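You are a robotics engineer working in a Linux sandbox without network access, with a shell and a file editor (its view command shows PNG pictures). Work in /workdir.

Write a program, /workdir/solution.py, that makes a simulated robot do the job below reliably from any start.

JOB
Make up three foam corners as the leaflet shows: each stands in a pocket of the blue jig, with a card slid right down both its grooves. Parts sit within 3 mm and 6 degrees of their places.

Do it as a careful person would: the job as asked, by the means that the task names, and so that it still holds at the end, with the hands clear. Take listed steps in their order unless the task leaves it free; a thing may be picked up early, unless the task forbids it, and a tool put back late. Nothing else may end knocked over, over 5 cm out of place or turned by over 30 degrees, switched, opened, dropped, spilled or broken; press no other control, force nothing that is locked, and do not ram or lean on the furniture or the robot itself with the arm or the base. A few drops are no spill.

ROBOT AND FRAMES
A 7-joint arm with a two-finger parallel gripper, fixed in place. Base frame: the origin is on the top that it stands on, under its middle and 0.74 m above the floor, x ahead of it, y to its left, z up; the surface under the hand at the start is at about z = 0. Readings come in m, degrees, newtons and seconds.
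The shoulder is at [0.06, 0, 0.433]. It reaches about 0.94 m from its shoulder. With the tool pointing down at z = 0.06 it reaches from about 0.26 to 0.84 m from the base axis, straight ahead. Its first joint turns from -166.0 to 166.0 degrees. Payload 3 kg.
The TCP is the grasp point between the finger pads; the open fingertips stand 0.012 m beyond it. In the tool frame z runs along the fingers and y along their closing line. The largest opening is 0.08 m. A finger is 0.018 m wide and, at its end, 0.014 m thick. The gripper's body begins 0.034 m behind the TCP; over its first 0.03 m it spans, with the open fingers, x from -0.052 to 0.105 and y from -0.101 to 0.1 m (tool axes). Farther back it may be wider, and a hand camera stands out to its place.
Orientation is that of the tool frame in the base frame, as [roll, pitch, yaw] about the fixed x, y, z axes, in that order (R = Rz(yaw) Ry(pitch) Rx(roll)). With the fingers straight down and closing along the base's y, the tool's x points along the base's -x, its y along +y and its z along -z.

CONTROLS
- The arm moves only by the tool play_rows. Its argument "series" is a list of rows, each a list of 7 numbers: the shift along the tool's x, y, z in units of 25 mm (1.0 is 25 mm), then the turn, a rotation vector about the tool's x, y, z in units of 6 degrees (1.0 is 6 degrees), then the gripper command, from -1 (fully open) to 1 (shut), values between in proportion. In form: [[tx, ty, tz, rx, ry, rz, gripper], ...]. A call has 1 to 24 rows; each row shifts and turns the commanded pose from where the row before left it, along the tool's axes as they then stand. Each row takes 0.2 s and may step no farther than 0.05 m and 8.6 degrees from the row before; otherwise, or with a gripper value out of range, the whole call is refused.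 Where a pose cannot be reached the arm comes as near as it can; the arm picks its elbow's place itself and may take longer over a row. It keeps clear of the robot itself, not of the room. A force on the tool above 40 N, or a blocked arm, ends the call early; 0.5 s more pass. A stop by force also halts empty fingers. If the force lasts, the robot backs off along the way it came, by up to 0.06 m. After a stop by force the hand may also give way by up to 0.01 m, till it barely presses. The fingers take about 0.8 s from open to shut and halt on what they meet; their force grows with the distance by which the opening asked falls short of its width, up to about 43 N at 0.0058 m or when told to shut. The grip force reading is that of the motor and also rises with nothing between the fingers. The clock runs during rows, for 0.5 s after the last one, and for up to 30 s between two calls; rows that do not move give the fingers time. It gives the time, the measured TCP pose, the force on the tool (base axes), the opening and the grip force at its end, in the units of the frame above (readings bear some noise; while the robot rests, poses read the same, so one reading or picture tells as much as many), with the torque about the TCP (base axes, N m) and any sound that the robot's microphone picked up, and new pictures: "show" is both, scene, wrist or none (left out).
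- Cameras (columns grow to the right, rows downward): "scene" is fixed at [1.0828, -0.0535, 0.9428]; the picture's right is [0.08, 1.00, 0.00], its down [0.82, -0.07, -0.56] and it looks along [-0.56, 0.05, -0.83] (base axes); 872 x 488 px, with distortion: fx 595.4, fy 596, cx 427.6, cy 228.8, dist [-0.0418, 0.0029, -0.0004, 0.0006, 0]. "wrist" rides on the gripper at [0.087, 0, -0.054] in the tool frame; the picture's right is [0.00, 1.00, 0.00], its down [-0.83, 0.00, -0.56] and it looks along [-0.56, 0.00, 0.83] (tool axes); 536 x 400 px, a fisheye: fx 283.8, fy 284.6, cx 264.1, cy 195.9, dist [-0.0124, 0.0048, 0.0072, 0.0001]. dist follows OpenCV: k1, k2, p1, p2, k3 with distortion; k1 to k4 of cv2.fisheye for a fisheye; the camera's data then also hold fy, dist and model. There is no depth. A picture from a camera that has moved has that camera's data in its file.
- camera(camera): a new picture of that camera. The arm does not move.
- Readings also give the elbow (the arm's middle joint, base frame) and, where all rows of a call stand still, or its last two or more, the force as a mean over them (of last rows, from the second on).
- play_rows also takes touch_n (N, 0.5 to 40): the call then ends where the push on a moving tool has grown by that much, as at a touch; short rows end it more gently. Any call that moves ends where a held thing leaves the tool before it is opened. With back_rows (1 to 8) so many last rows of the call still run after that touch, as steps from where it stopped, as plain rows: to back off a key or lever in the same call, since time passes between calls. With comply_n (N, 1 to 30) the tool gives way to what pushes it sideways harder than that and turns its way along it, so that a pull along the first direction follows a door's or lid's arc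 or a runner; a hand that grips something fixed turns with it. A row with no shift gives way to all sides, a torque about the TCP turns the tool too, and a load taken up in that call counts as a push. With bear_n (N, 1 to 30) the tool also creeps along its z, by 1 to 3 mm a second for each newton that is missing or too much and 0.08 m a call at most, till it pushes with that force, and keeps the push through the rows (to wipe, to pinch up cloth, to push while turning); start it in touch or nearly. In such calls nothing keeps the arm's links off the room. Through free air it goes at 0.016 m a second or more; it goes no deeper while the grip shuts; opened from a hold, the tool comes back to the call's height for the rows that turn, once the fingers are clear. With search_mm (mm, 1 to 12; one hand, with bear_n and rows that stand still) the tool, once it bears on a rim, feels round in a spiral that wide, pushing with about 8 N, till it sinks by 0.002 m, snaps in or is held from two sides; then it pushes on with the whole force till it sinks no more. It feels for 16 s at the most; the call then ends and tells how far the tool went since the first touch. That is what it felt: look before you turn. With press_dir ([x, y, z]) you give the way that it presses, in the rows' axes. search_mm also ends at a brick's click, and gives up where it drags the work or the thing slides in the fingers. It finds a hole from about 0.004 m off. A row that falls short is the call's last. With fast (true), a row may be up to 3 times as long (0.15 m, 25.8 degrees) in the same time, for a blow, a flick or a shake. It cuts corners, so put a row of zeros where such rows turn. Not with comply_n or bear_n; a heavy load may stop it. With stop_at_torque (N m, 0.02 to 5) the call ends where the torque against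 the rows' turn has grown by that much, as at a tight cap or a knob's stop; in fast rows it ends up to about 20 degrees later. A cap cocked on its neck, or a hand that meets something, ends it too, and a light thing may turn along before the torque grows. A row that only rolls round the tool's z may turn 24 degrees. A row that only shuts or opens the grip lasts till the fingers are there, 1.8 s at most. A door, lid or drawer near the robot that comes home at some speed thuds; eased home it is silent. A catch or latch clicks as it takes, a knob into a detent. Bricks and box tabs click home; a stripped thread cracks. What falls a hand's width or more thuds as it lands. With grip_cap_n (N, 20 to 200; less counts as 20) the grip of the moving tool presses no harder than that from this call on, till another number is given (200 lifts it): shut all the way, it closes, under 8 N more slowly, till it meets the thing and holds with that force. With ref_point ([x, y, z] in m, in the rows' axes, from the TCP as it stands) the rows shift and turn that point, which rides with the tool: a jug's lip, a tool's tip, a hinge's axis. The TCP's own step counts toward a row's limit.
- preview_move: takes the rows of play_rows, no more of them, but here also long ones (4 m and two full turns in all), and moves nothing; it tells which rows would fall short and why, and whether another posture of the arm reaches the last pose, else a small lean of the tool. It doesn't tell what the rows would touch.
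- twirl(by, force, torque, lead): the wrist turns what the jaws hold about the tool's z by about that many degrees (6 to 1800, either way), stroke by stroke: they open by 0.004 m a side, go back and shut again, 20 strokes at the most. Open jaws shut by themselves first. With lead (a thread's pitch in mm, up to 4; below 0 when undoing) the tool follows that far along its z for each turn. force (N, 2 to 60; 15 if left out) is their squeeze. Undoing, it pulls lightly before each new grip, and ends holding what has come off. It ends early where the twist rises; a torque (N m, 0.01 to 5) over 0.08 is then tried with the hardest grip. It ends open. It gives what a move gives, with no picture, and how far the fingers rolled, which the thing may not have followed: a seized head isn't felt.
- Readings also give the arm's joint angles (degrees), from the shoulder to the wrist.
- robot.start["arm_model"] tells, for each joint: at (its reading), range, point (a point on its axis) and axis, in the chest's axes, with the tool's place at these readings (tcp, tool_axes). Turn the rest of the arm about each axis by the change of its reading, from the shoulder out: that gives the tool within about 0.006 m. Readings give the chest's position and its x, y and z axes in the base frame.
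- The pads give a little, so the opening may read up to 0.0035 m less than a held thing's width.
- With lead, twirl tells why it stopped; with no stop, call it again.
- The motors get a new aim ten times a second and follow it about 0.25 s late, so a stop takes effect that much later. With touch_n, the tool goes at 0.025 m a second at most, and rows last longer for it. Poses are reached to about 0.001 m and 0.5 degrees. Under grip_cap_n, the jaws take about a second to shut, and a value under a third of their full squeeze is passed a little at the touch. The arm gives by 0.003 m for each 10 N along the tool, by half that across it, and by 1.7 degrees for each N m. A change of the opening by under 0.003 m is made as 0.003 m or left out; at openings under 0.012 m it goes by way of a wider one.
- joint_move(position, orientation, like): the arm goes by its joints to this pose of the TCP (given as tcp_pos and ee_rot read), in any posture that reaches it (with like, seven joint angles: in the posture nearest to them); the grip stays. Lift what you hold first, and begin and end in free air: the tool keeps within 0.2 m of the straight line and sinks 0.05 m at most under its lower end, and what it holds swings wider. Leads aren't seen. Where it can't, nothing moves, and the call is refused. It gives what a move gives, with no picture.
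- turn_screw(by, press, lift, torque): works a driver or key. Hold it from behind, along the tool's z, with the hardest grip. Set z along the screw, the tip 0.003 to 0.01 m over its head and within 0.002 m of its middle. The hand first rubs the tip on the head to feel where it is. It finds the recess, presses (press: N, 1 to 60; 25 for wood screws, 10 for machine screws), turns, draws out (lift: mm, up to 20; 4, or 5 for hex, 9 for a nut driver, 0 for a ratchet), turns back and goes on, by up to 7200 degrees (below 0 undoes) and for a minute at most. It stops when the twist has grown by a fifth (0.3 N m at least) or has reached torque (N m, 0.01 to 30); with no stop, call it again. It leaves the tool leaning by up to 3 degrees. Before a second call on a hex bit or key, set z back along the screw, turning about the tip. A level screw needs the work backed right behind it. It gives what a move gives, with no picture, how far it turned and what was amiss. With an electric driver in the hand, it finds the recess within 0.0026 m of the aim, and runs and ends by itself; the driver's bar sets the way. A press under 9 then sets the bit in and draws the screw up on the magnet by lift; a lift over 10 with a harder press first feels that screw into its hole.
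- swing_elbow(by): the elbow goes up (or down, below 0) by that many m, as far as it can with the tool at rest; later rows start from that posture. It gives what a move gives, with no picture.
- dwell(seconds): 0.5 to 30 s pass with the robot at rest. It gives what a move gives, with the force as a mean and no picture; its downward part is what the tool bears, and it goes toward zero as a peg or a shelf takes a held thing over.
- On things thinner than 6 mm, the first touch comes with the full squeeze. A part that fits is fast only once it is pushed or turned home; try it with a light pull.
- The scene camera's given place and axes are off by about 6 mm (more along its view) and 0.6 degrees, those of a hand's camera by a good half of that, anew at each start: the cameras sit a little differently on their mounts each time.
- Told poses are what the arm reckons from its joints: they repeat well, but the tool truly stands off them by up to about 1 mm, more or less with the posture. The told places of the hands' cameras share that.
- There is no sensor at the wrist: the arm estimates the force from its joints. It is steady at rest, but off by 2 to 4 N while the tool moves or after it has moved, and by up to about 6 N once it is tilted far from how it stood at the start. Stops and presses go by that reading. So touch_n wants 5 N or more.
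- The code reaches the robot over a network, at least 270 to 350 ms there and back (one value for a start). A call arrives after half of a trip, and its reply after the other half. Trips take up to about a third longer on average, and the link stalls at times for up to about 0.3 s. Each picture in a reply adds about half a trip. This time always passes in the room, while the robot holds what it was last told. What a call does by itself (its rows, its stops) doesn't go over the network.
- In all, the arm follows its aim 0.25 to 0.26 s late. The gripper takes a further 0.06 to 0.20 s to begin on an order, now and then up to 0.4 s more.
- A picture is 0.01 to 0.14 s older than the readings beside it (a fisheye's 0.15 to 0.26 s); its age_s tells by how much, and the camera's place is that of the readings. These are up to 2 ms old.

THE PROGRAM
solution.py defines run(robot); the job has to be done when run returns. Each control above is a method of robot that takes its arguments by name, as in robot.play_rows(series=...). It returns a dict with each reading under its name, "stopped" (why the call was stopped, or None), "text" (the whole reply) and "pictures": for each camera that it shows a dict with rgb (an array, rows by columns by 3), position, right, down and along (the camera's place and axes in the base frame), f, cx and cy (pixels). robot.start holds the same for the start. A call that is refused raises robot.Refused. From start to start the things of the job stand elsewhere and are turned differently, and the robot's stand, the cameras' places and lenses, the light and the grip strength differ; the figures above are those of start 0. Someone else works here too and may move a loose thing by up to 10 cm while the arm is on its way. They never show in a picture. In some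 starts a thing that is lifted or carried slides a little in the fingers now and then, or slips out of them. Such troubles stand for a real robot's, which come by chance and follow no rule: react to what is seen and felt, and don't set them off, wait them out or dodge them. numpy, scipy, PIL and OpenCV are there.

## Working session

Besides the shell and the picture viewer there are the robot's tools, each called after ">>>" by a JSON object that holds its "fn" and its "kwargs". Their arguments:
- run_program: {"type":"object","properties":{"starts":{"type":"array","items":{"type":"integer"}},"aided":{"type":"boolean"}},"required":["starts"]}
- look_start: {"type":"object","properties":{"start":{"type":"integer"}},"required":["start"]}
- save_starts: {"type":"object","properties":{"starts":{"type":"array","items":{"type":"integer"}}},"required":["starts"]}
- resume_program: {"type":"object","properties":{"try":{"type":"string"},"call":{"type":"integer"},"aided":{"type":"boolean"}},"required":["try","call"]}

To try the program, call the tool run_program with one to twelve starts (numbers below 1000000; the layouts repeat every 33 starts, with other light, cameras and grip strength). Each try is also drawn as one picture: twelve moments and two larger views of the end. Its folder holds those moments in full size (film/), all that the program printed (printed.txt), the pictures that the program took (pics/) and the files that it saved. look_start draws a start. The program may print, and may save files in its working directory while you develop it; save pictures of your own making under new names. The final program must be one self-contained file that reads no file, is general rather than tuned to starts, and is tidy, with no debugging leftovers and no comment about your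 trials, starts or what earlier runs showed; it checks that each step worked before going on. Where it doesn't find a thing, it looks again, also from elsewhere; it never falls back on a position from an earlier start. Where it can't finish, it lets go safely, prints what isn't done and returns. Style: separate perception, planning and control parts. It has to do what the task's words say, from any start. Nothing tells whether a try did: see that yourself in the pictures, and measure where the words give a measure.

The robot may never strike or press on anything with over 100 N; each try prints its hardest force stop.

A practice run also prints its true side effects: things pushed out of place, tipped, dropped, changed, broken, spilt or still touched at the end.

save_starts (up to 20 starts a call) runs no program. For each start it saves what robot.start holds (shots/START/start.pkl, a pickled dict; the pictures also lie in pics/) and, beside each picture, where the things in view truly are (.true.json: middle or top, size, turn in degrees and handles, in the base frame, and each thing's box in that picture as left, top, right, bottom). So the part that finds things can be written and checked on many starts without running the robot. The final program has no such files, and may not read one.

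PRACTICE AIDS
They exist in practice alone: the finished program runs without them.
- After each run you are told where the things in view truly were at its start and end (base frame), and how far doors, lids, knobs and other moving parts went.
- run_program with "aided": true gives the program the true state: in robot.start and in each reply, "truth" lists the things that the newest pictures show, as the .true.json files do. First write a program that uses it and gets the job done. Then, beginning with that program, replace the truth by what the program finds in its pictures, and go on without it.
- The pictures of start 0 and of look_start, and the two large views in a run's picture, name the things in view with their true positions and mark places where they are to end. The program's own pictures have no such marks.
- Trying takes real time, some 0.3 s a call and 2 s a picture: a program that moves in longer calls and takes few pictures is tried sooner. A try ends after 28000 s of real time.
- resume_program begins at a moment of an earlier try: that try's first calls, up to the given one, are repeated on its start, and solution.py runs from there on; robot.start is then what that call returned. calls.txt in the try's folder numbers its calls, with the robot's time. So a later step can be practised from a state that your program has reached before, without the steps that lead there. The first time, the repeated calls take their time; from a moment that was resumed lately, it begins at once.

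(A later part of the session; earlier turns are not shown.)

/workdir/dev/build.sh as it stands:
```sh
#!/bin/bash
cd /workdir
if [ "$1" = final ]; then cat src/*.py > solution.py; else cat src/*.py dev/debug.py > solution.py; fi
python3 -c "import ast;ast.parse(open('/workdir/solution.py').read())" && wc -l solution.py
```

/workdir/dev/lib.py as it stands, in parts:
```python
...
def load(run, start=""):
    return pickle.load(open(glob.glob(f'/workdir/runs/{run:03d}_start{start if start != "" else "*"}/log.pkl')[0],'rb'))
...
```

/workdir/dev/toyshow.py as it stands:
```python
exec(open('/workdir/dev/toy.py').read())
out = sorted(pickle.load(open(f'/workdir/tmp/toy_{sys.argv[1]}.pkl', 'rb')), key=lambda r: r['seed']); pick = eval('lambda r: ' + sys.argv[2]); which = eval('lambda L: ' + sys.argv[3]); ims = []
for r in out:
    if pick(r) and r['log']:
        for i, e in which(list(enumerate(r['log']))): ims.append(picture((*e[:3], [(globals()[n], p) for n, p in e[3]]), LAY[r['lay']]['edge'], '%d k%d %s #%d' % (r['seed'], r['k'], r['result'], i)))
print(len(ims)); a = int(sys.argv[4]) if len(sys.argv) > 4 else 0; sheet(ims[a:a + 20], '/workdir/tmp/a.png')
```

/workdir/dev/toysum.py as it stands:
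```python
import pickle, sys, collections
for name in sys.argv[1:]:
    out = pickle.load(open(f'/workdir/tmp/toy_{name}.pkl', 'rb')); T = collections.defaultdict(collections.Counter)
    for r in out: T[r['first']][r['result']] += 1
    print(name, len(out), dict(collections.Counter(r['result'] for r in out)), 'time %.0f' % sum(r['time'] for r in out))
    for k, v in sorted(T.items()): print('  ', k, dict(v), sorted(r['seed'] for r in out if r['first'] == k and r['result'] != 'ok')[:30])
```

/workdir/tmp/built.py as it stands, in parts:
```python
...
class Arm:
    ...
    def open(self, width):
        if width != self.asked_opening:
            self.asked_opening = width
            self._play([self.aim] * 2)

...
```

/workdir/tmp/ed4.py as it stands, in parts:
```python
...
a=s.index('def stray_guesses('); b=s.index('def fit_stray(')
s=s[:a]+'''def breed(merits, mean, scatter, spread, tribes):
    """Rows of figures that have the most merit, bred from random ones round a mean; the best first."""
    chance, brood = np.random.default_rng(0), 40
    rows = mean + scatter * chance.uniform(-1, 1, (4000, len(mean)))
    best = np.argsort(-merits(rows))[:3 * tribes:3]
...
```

>>> {"fn": "run_program", "kwargs": {"starts": [149,125], "aided": true}}

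```text
start 149: the program ran to its end; ended at 1062 s after 496 calls; force stops 0; side effects: none; picture: runs/068_start149/film.png
truly, at the start (base frame, m): corner jig middle [0.465, 0.337, 0.015], turned -180.0 degrees; grooved foam corner middle [0.88, 0.249, 0.056], turned -111.0 degrees; kraft facing card middle [0.217, 0.394, 0.047], turned 180.0 degrees; kraft facing card middle [0.217, 0.335, 0.047], turned 180.0 degrees; grooved foam corner middle [0.732, 0.277, 0.056], turned -88.0 degrees; kraft facing card middle [0.217, 0.284, 0.047], turned 180.0 degrees; kraft facing card middle [0.133, 0.39, 0.047], turned 180.0 degrees; grooved foam corner middle [0.778, 0.466, 0.056], turned -48.0 degrees; kraft facing card middle [0.133, 0.335, 0.047], turned 180.0 degrees; kraft facing card middle [0.133, 0.28, 0.047], turned 180.0 degrees; corner leaflet middle [0.532, 0.017, 0.133], turned 165.0 degrees
truly, at the end (base frame, m): corner jig middle [0.465, 0.337, 0.015], turned 180.0 degrees; grooved foam corner middle [0.88, 0.249, 0.056], turned -111.0 degrees; kraft facing card middle [0.45, 0.316, 0.073], turned 1.0 degrees; kraft facing card middle [0.563, 0.316, 0.073], turned 0.0 degrees; grooved foam corner middle [0.461, 0.34, 0.064], turned -179.0 degrees; kraft facing card middle [0.217, 0.283, 0.047], turned 180.0 degrees; kraft facing card middle [0.484, 0.351, 0.073], turned 91.0 degrees; grooved foam corner middle [0.574, 0.34, 0.064], turned -180.0 degrees; kraft facing card middle [0.372, 0.33, 0.027], turned 20.0 degrees; kraft facing card middle [0.133, 0.28, 0.047], turned 180.0 degrees; card stand middle [0.175, 0.337, 0.012], turned 180.0 degrees; corner leaflet middle [0.532, 0.017, 0.133], turned 165.0 degrees
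171 Setback DROP card [389. 355. 226.]
171 Setback: stopped in row 13: the held thing left the tool; the commanded pose is now the measured one.
183 Done card v3/43 0.87 [372. 330.  27.] t76 n17 
183 Done None 0s
183 Done make_room False [175. 336.]
211 Done card v3/51 0.84 [372. 330.  27.] t76 n16 
211 Done make_room False [175. 337.]
238 Done card v3/58 0.83 [372. 330.  27.] t76 n16 
238 Done make_room False [175. 337.]
287 Done card v3/75 0.84 [372. 329.  27.] t104 n16 
287 Done make_room False [175. 337.]
315 Done card v3/83 0.85 [372. 330.  27.] t104 n16 
315 Done make_room False [175. 337.]
339 Done card v3/90 0.85 [372. 330.  27.] t104 n16 
339 Done make_room False [175. 337.]
339 Setback: a card lies in the pocket.
391 Done card v3/108 0.86 [372. 330.  27.] t104 n16 
391 Done None 0s
391 Done make_room False [175. 337.]
419 Done card v3/116 0.83 [372. 330.  27.] t76 n16 
419 Done make_room False [175. 337.]
445 Done card v3/123 0.86 [372. 330.  27.] t104 n16 
445 Done make_room False [175. 337.]
495 Done card v3/140 0.87 [372. 330.  27.] t76 n16 
495 Done make_room False [175. 337.]
495 Setback: a card lies in the pocket.
496 Not done: the corner in pocket 3 isn't made up.

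start 125: the program ran to its end; ended at 3678 s after 1443 calls; force stops 1, the hardest at 40 N; side effects: none; picture: runs/068_start125/film.png
truly, at the start (base frame, m): corner jig middle [0.415, 0.337, 0.015], turned -180.0 degrees; grooved foam corner middle [0.906, 0.255, 0.053], turned 20.0 degrees; kraft facing card middle [0.167, 0.397, 0.047], turned 180.0 degrees; kraft facing card middle [0.167, 0.339, 0.047], turned 180.0 degrees; grooved foam corner middle [0.681, 0.278, 0.056], turned -88.0 degrees; kraft facing card middle [0.167, 0.287, 0.047], turned 180.0 degrees; kraft facing card middle [0.083, 0.394, 0.047], turned 180.0 degrees; grooved foam corner middle [0.789, 0.475, 0.055], turned 55.0 degrees; kraft facing card middle [0.083, 0.339, 0.047], turned 180.0 degrees; kraft facing card middle [0.083, 0.284, 0.047], turned 180.0 degrees; card stand middle [0.125, 0.34, 0.012], turned 180.0 degrees
truly, at the end (base frame, m): corner jig middle [0.415, 0.337, 0.015], turned -180.0 degrees; grooved foam corner middle [0.298, 0.34, 0.064], turned -180.0 degrees; kraft facing card middle [0.4, 0.316, 0.073], turned 0.0 degrees; kraft facing card middle [0.393, 0.221, 0.001], turned -13.0 degrees; grooved foam corner middle [0.411, 0.34, 0.064], turned -180.0 degrees; kraft facing card middle [0.513, 0.315, 0.073], turned 0.0 degrees; kraft facing card middle [0.435, 0.35, 0.073], turned 90.0 degrees; grooved foam corner middle [0.524, 0.34, 0.064], turned -180.0 degrees; kraft facing card middle [0.286, 0.316, 0.073], turned -180.0 degrees; kraft facing card middle [0.547, 0.35, 0.073], turned 90.0 degrees; card stand middle [0.125, 0.34, 0.012], turned 180.0 degrees
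e 1s
596 Done make_room False [ 32. 420.]
596 Done None 2s
625 Done card v3/139 0.88 [338. 244.   9.] t100 n10 
625 Done make_room False [ 32. 420.]
625 Done nudge0 L0 [388. 232.   9.] > [353. 227.] 0 10s
641 Done card v3/142 0.90 [313. 243.  10.] t79 n12 
641 Done None 2s
641 Done make_room False [ 32. 420.]
641 Done None 11s
668 Done card v3/150 0.90 [313. 243.   9.] t101 n11 
668 Done None 2s
668 Done make_room False [ 32. 420.]
668 Done None 17s
676 Done card v3/153 0.92 [314. 243.  10.] t78 n12 
676 Done nudge0 L0 [267. 254.   9.] > [355. 234.] 0 0s
692 Done card v3/156 0.86 [393. 220.   1.] t90 n2 
692 Done None 3s
692 Done make_room False [ 32. 420.]
692 Done None 16s
721 Done card v3/164 0.88 [393. 221.   1.] t91 n3 
721 Done None 3s
721 Done make_room False [ 32. 420.]
721 Done None 17s
841 Done card v3/207 0.86 [393. 220.   1.] t89 n2 
841 Done None 3s
841 Done make_room False [ 32. 420.]
868 Done card v3/215 0.84 [393. 220.   1.] t89 n2 
868 Done make_room False [ 32. 420.]
868 Done None 8s
896 Done card v3/223 0.90 [393. 220.   2.] t91 n2 
896 Done None 3s
896 Done make_room False [ 32. 420.]
896 Done None 17s
924 Done card v3/231 0.86 [393. 220.   1.] t91 n2 
924 Done None 3s
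924 Done make_room False [ 32. 420.]
924 Done None 17s
930 Done card v3/234 0.94 [393. 220.   2.] t89 n3 
930 Done None 3s
930 Done make_room False [ 32. 420.]
930 Done None 17s
988 Done card v3/255 0.91 [393. 220.   2.] t89 n4 
988 Done None 3s
988 Done make_room False [ 32. 419.]
988 Done None 17s
1126 Done card v3/303 0.90 [393. 220.   1.] t91 n2 
1126 Done None 3s
1126 Done make_room False [ 32. 419.]
1132 Done card v3/306 0.91 [393. 220.   2.] t91 n4 
1132 Done make_room False [ 32. 419.]
1187 Done card v3/327 0.90 [393. 220.   2.] t89 n4 
1187 Done make_room False [ 32. 419.]
1252 Setback: no card is left in the stand.
1284 Done card v3/360 0.88 [393. 220.   1.] t89 n3 
1284 Done None 3s
1291 Done make_room True [ 26. 440.]
1297 Done card v3/363 0.88 [393. 220.   2.] t89 n3 
1297 Done None 3s
1297 Done make_room False [ 26. 440.]
1304 Done card v3/366 0.91 [393. 220.   2.] t89 n4 
1304 Done make_room False [ 26. 440.]
1328 Done card v3/375 0.00 [ 83. 521.  32.] t71 n61 [([393, 221, 1], 90)]
1344 Done card v3/381 0.16 [ 67. 476.  31.] t150 n60 [([393, 221, 1], 90)]
1360 Done card v3/387 0.91 [393. 220.   2.] t89 n4 
1360 Done None 3s
1360 Done make_room False [ 26. 441.]
1423 Setback: no card is left in the stand.
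1443 Not done: the corner in pocket 3 isn't made up.
```

```bash
cd /workdir; dev/build.sh final; python3 - <<'E'
import pickle, cv2, numpy as np
ims=[]
for run, idx in (('068_start149',(41,42,43)),('068_start125',(161,163,164))):
    L=pickle.load(open(f'runs/{run}/log.pkl','rb'))
    ims.append(np.hstack([L[i]['pic']['rgb'][...,::-1] for i in idx]))
cv2.imwrite('tmp/a.png', np.vstack(ims))
E
grep -n "Done\|Setback" runs/068_start125/trace.txt | head -70 | cut -c1-150; grep -n "STOP" runs/068_start125/trace.txt | grep -v "touch\|grown" | cut -c1-300
```

```text
2980 solution.py
144:Setback: the card has slid in the fingers.
268:Setback: the card has slid in the fingers.
292:Setback DROP card [359. 326. 226.]
293:Setback: stopped in row 24: the held thing left the tool; the commanded pose is now the measured one.
314:Done card v3/38 0.84 [338. 244.   9.] t101 n11 
315:Done None 1s
316:Done make_room False [125. 340.]
330:Setback DROP card [121. 386. 225.]
331:Setback: stopped in row 7: the held thing left the tool; the commanded pose is now the measured one.
355:Done card v3/43 0.81 [ 92. 362.  25.] t89 n2 
356:Done None 3s
357:Done make_room False [125. 370.]
408:Done card v3/50 0.81 [ 92. 362.  25.] t90 n1 
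409:Done None 3s
410:Done make_room False [125. 370.]
512:Done card v3/66 0.80 [ 92. 362.  25.] t90 n1 
513:Done nudge0 L0 [135. 337.  15.] > [ 27. 358.] 0 1s
534:Done card v3/69 0.83 [ 84. 376.  25.] t90 n2 
535:Done nudge0 L0 [153. 392.  15.] > [ 33. 392.] 0 2s
553:Done card v3/72 0.86 [  4. 360.   5.] t92 n6 
554:Done nudge0 L0 [ 56. 352.  15.] > [ 16. 352.] 0 0s
574:Done card v3/75 0.86 [ -1. 357.   1.] t89 n1 
575:Done nudge0 L0 [ 13. 301.   9.] > [  0. 354.] 0 1s
598:Done card v3/78 0.88 [-11. 403.   1.] t90 n0 
599:Done nudge22 L0 [  1. 347.   9.] > [-27. 473.] 0 2s
625:Done card v3/81 0.88 [-12. 411.   1.] t91 n1 
626:Done nudge22 L0 [  1. 355.   9.] > [-26. 496.] 39 1s
646:Done card v3/84 0.89 [-13. 411.   1.] t89 n1 
647:Done nudge0 L15 [ 21. 438.  11.] > [-32. 426.] 0 2s
668:Done card v3/87 0.89 [-16. 410.   2.] t92 n2 
669:Done nudge22 L0 [-30. 466.   9.] > [-16. 443.] 9 1s
689:Done card v3/90 0.89 [-13. 393.   1.] t89 n1 
690:Done nudge22 L0 [ -6. 336.   9.] > [-24. 490.] 0 2s
710:Done card v3/93 0.90 [-28. 540.   1.] t89 n2 
711:Done nudge22 L0 [-71. 535.   9.] > [-11. 546.] 15 1s
727:Done card v3/96 0.88 [-28. 540.   1.] t89 n1 
728:Done nudge22 L0 [-34. 597.  12.] > [-32. 572.] 0 2s
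743:Done card v3/99 0.91 [-25. 533.   1.] t91 n1 
744:Done nudge0 L0 [-71. 514.   9.] > [-36. 520.] 0 2s
765:Done card v3/102 0.91 [ -6. 542.   1.] t89 n1 
767:Done scoop lean 46 slant 0
914:Done card v3/128 0.86 [338. 244.  10.] t79 n11 
915:Done None 1s
924:Done make_room True [ 32. 420.]
935:Done card v3/131 0.89 [339. 244.   9.] t80 n10 
936:Done None 1s
937:Done make_room False [ 32. 420.]
938:Done None 2s
982:Done card v3/139 0.88 [338. 244.   9.] t100 n10 
983:Done None 2s
984:Done make_room False [ 32. 420.]
985:Done nudge0 L0 [388. 232.   9.] > [353. 227.] 0 10s
1005:Done card v3/142 0.90 [313. 243.  10.] t79 n12 
1006:Done None 2s
1007:Done make_room False [ 32. 420.]
1008:Done None 11s
1050:Done card v3/150 0.90 [313. 243.   9.] t101 n11 
1051:Done None 2s
1052:Done make_room False [ 32. 420.]
1053:Done None 17s
1065:Done card v3/153 0.92 [314. 243.  10.] t78 n12 
1066:Done nudge0 L0 [267. 254.   9.] > [355. 234.] 0 0s
1086:Done card v3/156 0.86 [393. 220.   1.] t90 n2 
1087:Done None 3s
1088:Done make_room False [ 32. 420.]
1089:Done None 16s
1133:Done card v3/164 0.88 [393. 221.   1.] t91 n3 
1134:Done None 3s
1135:Done make_room False [ 32. 420.]
1136:Done None 17s
153:81 176s feel<return_card<empty_hand n19 p[167.3 400.9 101.6] r[-180.0, 0.1, -0.2] w1.0 F[-0.2, -2.3, 2.2] q[ 49  28  16 146 -46  10 -70] STOP stopped in row 12: the force on the tool changed by as much as was asked; the commanded pose now lies on the row's line, as far along as the tool got 
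155:83 179s feel<return_card<empty_hand n11 p[166.6 400.8 101.5] r[-180.0, 0.1, -0.2] w1.0 F[0.1, -1.6, 1.5] q[ 49  28  17 146 -47  10 -70] STOP stopped in row 4: the force on the tool changed by as much as was asked; the commanded pose now lies on the row's line, as far along as the tool got 
263:148 316s feel<draw_card<pick_card n7 p[166.2 339.6  84.2] r[-179.8, 0.2, -0.2] w1.0 F[0.7, -1.3, 2.0] q[ 68  27  -4 156 -34  -3 -81] STOP stopped in row 7: the force on the tool changed by as much as was asked; the commanded pose now lies on the row's line, as far along as the tool got 
265:150 318s feel<draw_card<pick_card n2 p[166.3 340.2  84.1] r[-179.8, 0.2, -0.2] w1.0 F[1.2, -1.2, 1.1] q[ 68  27  -4 156 -34  -3 -81] STOP stopped in row 2: the force on the tool changed by as much as was asked; the commanded pose now lies on the row's line, as far along as the tool got 
291:169 360s move<travel<face_wall n24 p[359.1 326.3 225.8] r[-179.8, -0.3, -148.1] w0.0 F[-0.4, -0.6, 0.6] q[  4   7  42 148 -11  27  23] STOP stopped in row 24: the held thing left the tool; the commanded pose is now the measured one heard: thud
329:193 411s move<travel<face_wall n24 p[121.3 386.4 225.1] r[180.0, 0.1, -22.2] w0.0 F[1.1, -1.5, 0.3] q[ 13  -4  70 158  10  24 -84] STOP stopped in row 7: the held thing left the tool; the commanded pose is now the measured one heard: thud
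518:306 665s feel<nudge<try_nudge n6 p[135.8 336.6  18.4] r[180.0, 0.2, 78.7] w0.0 F[1.5, -2.6, 1.3] q[  79   41   -3  153   -8  -14 -174] STOP stopped in row 6: the force on the tool changed by as much as was asked; the commanded pose now lies on the row's line, as far along as the tool got 
520:308 668s feel<nudge<try_nudge n5 p[135.  337.5  18.2] r[179.8, 0.1, 78.7] w0.0 F[0.5, -1.9, 2.0] q[  79   41   -3  153   -8  -14 -174] STOP stopped in row 5: the force on the tool changed by as much as was asked; the commanded pose now lies on the row's line, as far along as the tool got 
521:309 670s slide<nudge<try_nudge n11 p[112.5 341.4  18.3] r[-179.9, -0.2, 79.1] w0.0 F[0.5, -1.5, 0.8] q[  82   41   -2  153   -7  -14 -172] STOP stopped in row 4: the force on the tool changed by as much as was asked; the commanded pose now lies on the row's line, as far along as the tool got 
538:320 706s feel<nudge<try_nudge n7 p[152.5 391.8  18.3] r[179.8, -0.1, -90.2] w0.0 F[1.1, -1.8, 1.4] q[ 74  42  -4 142 -32  -5  13] STOP stopped in row 7: the force on the tool changed by as much as was asked; the commanded pose now lies on the row's line, as far along as the tool got 
540:322 709s feel<nudge<try_nudge n5 p[152.8 391.9  18.2] r[-179.9, 0.1, -90.2] w0.0 F[0.9, -2.7, 2.5] q[ 75  42  -4 143 -32  -5  13] STOP stopped in row 5: the force on the tool changed by as much as was asked; the commanded pose now lies on the row's line, as far along as the tool got 
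558:334 744s feel<nudge<try_nudge n6 p[ 56.2 351.7  18.1] r[-179.9, -0.1, -90.1] w0.0 F[1.4, -1.9, 1.6] q[ 95  42  -9 150 -28 -13  25] STOP stopped in row 5: the force on the tool changed by as much as was asked; the commanded pose now lies on the row's line, as far along as the tool got 
560:336 746s feel<nudge<try_nudge n5 p[ 56.2 351.4  18.3] r[-179.9, -0.1, -90.1] w0.0 F[1.3, -2.8, 0.6] q[ 95  41  -9 151 -28 -13  25] STOP stopped in row 5: the force on the tool changed by as much as was asked; the commanded pose now lies on the row's line, as far along as the tool got 
580:350 786s feel<nudge<try_nudge n6 p[ 12.9 300.8  12.5] r[179.8, 0.2, 103.4] w0.0 F[0.9, -1.7, 1.4] q[ 113   45  -19  155  -36  -23 -151] STOP stopped in row 5: the force on the tool changed by as much as was asked; the commanded pose now lies on the row's line, as far along as the tool got 
582:352 788s feel<nudge<try_nudge n5 p[ 12.3 300.8  12.4] r[180.0, -0.3, 103.3] w0.0 F[0.8, -0.7, 1.5] q[ 113   46  -19  155  -35  -24 -151] STOP stopped in row 5: the force on the tool changed by as much as was asked; the commanded pose now lies on the row's line, as far along as the tool got 
605:369 832s feel<nudge<try_nudge n6 p[  1.9 346.8  12.3] r[-179.8, 0.0, -77.0] w22.1 F[0.2, -2.1, 2.0] q[115  48 -25 141 -72 -19  65] STOP stopped in row 6: the force on the tool changed by as much as was asked; the commanded pose now lies on the row's line, as far along as the tool got 
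607:371 835s feel<nudge<try_nudge n5 p[  1.8 347.8  12.2] r[179.8, -0.2, -77.5] w22.1 F[0.3, -2.2, 1.5] q[113  47 -23 141 -73 -18  66] STOP stopped in row 5: the force on the tool changed by as much as was asked; the commanded pose now lies on the row's line, as far along as the tool got 
608:372 836s slide<nudge<try_nudge n13 p[ -1.8 354.4  12.2] r[179.9, 0.2, -77.1] w22.1 F[0.5, -0.9, 2.0] q[111  47 -22 140 -75 -16  67] STOP stopped in row 2: the force on the tool changed by as much as was asked; the commanded pose now lies on the row's line, as far along as the tool got 
630:388 874s feel<nudge<try_nudge n6 p[  0.1 355.8  12.3] r[180.0, 0.3, -76.7] w22.1 F[1.0, -1.1, 1.9] q[100  42  -2 150  -8 -13   3] STOP stopped in row 6: the force on the tool changed by as much as was asked; the commanded pose now lies on the row's line, as far along as the tool got 
633:391 878s slide<nudge<try_nudge n14 p[  0.9 355.2  12.4] r[180.0, -0.4, -77.1] w22.1 F[1.9, -0.5, 2.6] q[100  42  -2 150  -8 -12   3] STOP stopped in row 2: the force on the tool changed by as much as was asked; the commanded pose now lies on the row's line, as far along as the tool got 
653:405 915s feel<nudge<try_nudge n7 p[ 21.6 437.5  15.3] r[179.9, -15.0, 13.0] w0.0 F[-0.5, -2.4, 1.9] q[ 90  43   1 130 -76  16 -26] STOP stopped in row 7: the force on the tool changed by as much as was asked; the commanded pose now lies on the row's line, as far along as the tool got 
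655:407 918s feel<nudge<try_nudge n5 p[ 21.7 437.6  15.4] r[-180.0, -15.0, 12.5] w0.0 F[-1.1, -1.7, 3.6] q[ 90  43   1 130 -76  16 -26] STOP stopped in row 5: the force on the tool changed by as much as was asked; the commanded pose now lies on the row's line, as far along as the tool got 
674:420 955s feel<nudge<try_nudge n6 p[-30.9 465.9  12.1] r[179.8, 0.0, -75.4] w22.1 F[0.3, -1.1, 2.8] q[ 89  46   5 129 -36   6  24] STOP stopped in row 6: the force on the tool changed by as much as was asked; the commanded pose now lies on the row's line, as far along as the tool got 
676:422 958s feel<nudge<try_nudge n4 p[-31.2 465.5  12.1] r[-179.8, 0.2, -75.4] w22.1 F[0.3, -2.0, 2.2] q[ 90  46   4 130 -36   6  25] STOP stopped in row 4: the force on the tool changed by as much as was asked; the commanded pose now lies on the row's line, as far along as the tool got 
695:435 996s feel<nudge<try_nudge n6 p[ -5.7 335.9  12.2] r[-179.9, 0.1, 96.7] w22.1 F[1.7, -1.8, 1.7] q[ 110   44  -16  149  -45  -16 -135] STOP stopped in row 6: the force on the tool changed by as much as was asked; the commanded pose now lies on the row's line, as far along as the tool got 
697:437 999s feel<nudge<try_nudge n5 p[ -5.7 335.8  12.2] r[180.0, 0.1, 97.2] w22.1 F[1.1, -1.9, 2.2] q[ 110   44  -17  149  -46  -16 -135] STOP stopped in row 5: the force on the tool changed by as much as was asked; the commanded pose now lies on the row's line, as far along as the tool got 
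716:451 1044s slide<nudge<try_nudge n6 p[-64.9 535.8  12.1] r[180.0, 0.3, 6.4] w22.1 F[1.3, -2.8, 2.4] q[ 89  51  10 116 -30  16 -62] STOP stopped in row 2: the force on the tool changed by as much as was asked; the commanded pose now lies on the row's line, as far along as the tool got 
751:476 1116s feel<nudge<try_nudge n7 p[-70.7 514.6  12.2] r[-179.7, 0.1, 40.4] w0.0 F[1.1, -1.8, 2.4] q[ 91  49   9 120 -30  13 -94] STOP stopped in row 7: the force on the tool changed by as much as was asked; the commanded pose now lies on the row's line, as far along as the tool got 
753:478 1119s feel<nudge<try_nudge n5 p[-70.8 513.7  12.1] r[-179.7, 0.1, 40.4] w0.0 F[0.5, -0.9, 1.2] q[ 91  49   9 120 -30  13 -94] STOP stopped in row 4: the force on the tool changed by as much as was asked; the commanded pose now lies on the row's line, as far along as the tool got 
782:499 1174s feel<return_card<try_scoop n19 p[162.6 429.4 101.5] r[179.9, 0.1, -1.6] w1.0 F[0.4, -2.2, 1.5] q[ 66  27   6 144 -19   9 -88] STOP stopped in row 12: the force on the tool changed by as much as was asked; the commanded pose now lies on the row's line, as far along as the tool got 
784:501 1176s feel<return_card<try_scoop n11 p[162.3 429.2 101.1] r[180.0, 0.2, -1.9] w1.0 F[0.1, -1.9, 1.8] q[ 66  28   7 144 -19   9 -88] STOP stopped in row 4: the force on the tool changed by as much as was asked; the commanded pose now lies on the row's line, as far along as the tool got 
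967:614 1452s feel<rest_corner<set_corner_aside n14 p[663.2 306.5  95.1] r[180.0, 0.8, 179.3] w21.1 F[0.0, -2.4, 3.5] q[31 51 -5 94  6 35 24] STOP stopped in row 14: the force on the tool changed by as much as was asked; the commanded pose now lies on the row's line, as far along as the tool got 
969:616 1455s feel<rest_corner<set_corner_aside n5 p[662.7 306.2  94.9] r[-180.0, 0.5, 179.8] w21.1 F[0.6, -2.1, 2.3] q[31 51 -4 94  6 35 24] STOP stopped in row 5: the force on the tool changed by as much as was asked; the commanded pose now lies on the row's line, as far along as the tool got 
990:630 1503s feel<nudge<try_nudge n7 p[388.3 232.6  12.2] r[-179.9, 0.1, -82.0] w0.0 F[1.2, -3.9, 0.9] q[ 35  43  -2 144 -10  -6 -54] STOP stopped in row 7: the force on the tool changed by as much as was asked; the commanded pose now lies on the row's line, as far along as the tool got 
992:632 1506s feel<nudge<try_nudge n5 p[388.3 232.7  12.3] r[179.8, -0.1, -82.0] w0.0 F[0.8, -2.1, 2.4] q[ 35  43  -2 143 -11  -6 -54] STOP stopped in row 5: the force on the tool changed by as much as was asked; the commanded pose now lies on the row's line, as far along as the tool got 
1071:681 1650s feel<nudge<try_nudge n6 p[266.7 254.   12.3] r[179.9, 0.0, -102.5] w0.0 F[1.5, -1.2, 1.5] q[ 60  44 -14 152 -34 -18   4] STOP stopped in row 6: the force on the tool passed its limit at 40 N (the readings are from after the stop); the commanded pose is now the measured one stops so fa
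1073:683 1652s feel<nudge<try_nudge n5 p[267.  254.5  12.3] r[179.9, 0.0, -102.5] w0.0 F[-0.8, -3.0, 6.4] q[ 60  44 -14 152 -33 -18   4] STOP stopped in row 4: the force on the tool changed by as much as was asked; the commanded pose now lies on the row's line, as far along as the tool got stops so 
1379:857 2093s feel<rest_corner<set_corner_aside n14 p[652.3 305.5  93.7] r[180.0, 0.6, -180.0] w21.1 F[1.3, -2.2, 2.4] q[ 19  50   8  96 -12  34  35] STOP stopped in row 14: the force on the tool changed by as much as was asked; the commanded pose now lies on the row's line, as far along as the too
1381:859 2096s feel<rest_corner<set_corner_aside n4 p[651.8 305.2  94.1] r[179.6, 0.9, -179.5] w21.1 F[-0.3, -1.2, 2.8] q[ 19  50   9  97 -12  33  34] STOP stopped in row 4: the force on the tool changed by as much as was asked; the commanded pose now lies on the row's line, as far along as the tool
1426:886 2163s feel<rest_corner<set_corner_aside n14 p[657.4 427.8  95.2] r[179.9, 0.4, -149.3] w21.1 F[0.5, -2.3, 3.1] q[ 26  62  13  74 -16  46  13] STOP stopped in row 14: the force on the tool changed by as much as was asked; the commanded pose now lies on the row's line, as far along as the too
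1428:888 2166s feel<rest_corner<set_corner_aside n4 p[656.7 427.8  95.1] r[-179.6, 0.5, -149.8] w21.1 F[0.5, -1.7, 2.1] q[ 26  62  12  74 -16  45  14] STOP stopped in row 4: the force on the tool changed by as much as was asked; the commanded pose now lies on the row's line, as far along as the tool
1471:913 2239s feel<rest_corner<set_corner_aside n14 p[738.2 204.2  93.9] r[-179.9, 1.2, -179.3] w21.1 F[1.7, -1.5, 3.8] q[  7  57  12  84 -16  40  25] STOP stopped in row 14: the force on the tool changed by as much as was asked; the commanded pose now lies on the row's line, as far along as the to
1473:915 2242s feel<rest_corner<set_corner_aside n4 p[738.2 204.8  93.9] r[-179.9, 1.1, -179.3] w21.1 F[1.5, -2.1, 3.3] q[  7  57  11  84 -16  40  25] STOP stopped in row 4: the force on the tool changed by as much as was asked; the commanded pose now lies on the row's line, as far along as the tool
```

View /workdir/tmp/a.png

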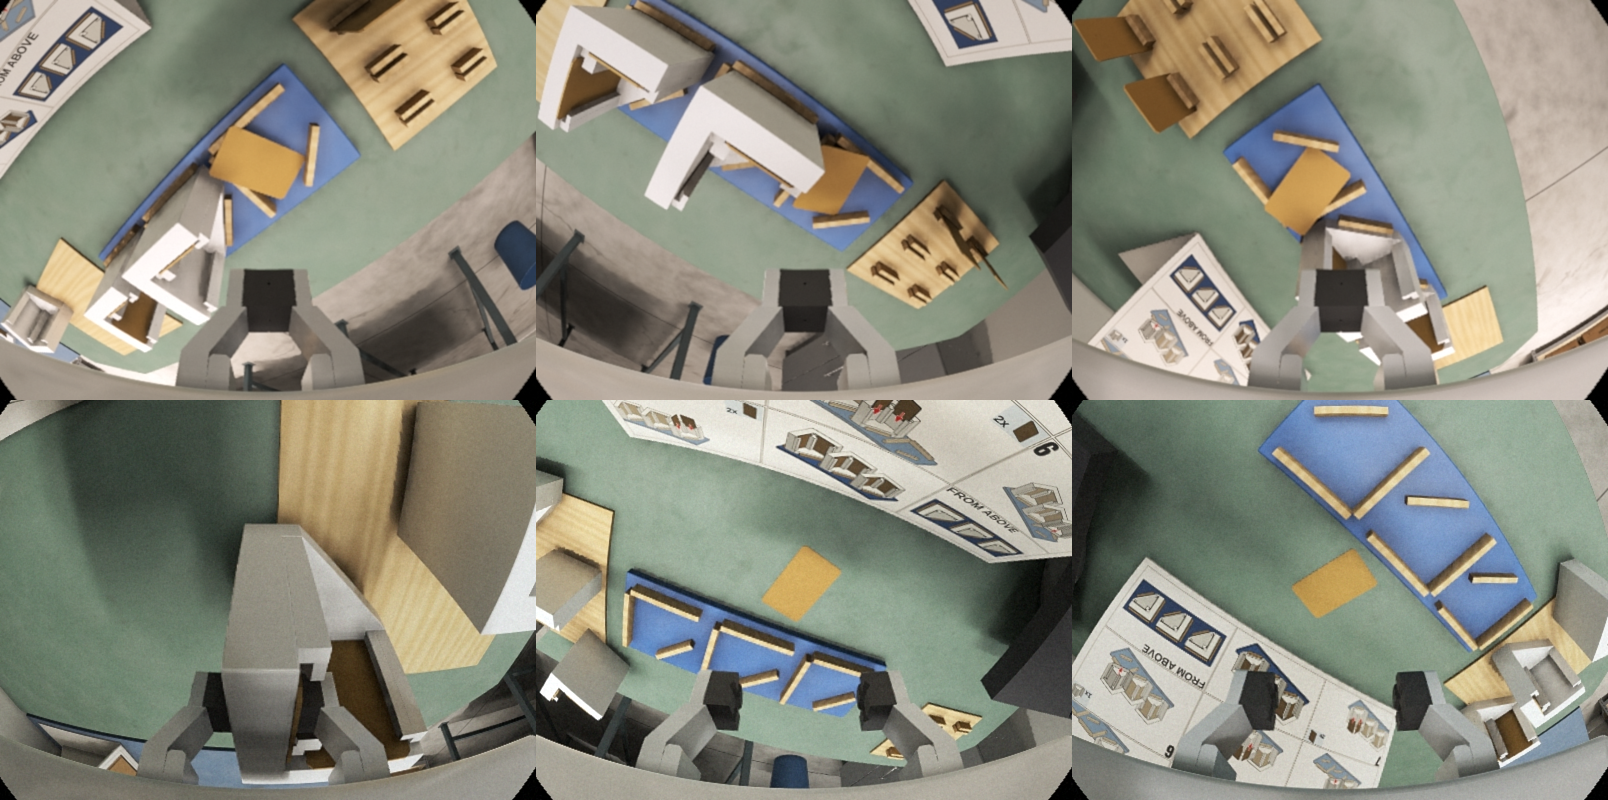

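```bash
cd /workdir; while pgrep -f toyrun.py >/dev/null; do sleep 10; done; python3 dev/toysum.py g; python3 dev/toyshow.py g "r['result']=='pocket'" "L[-1:]"
```

```text
g 217 {'ok': 177, 'pocket': 27, 'stuck': 13} time 4927
   foam {'ok': 49, 'pocket': 2} [96, 170]
   foam+card {'ok': 6, 'pocket': 2} [360, 472]
   foam+jig {'ok': 42, 'stuck': 3, 'pocket': 12} [40, 61, 112, 131, 168, 186, 193, 224, 232, 255, 257, 303, 313, 337, 368]
   foam+jig+card {'pocket': 1} [444]
   foam+jig+stand {'ok': 3} []
   jig {'pocket': 10, 'ok': 65, 'stuck': 10} [9, 11, 42, 62, 109, 184, 187, 197, 259, 314, 333, 392, 395, 429, 441, 460, 474, 482, 503, 519]
   jig+stand {'ok': 10} []
   jig+stand+card {'ok': 2} []
27
```

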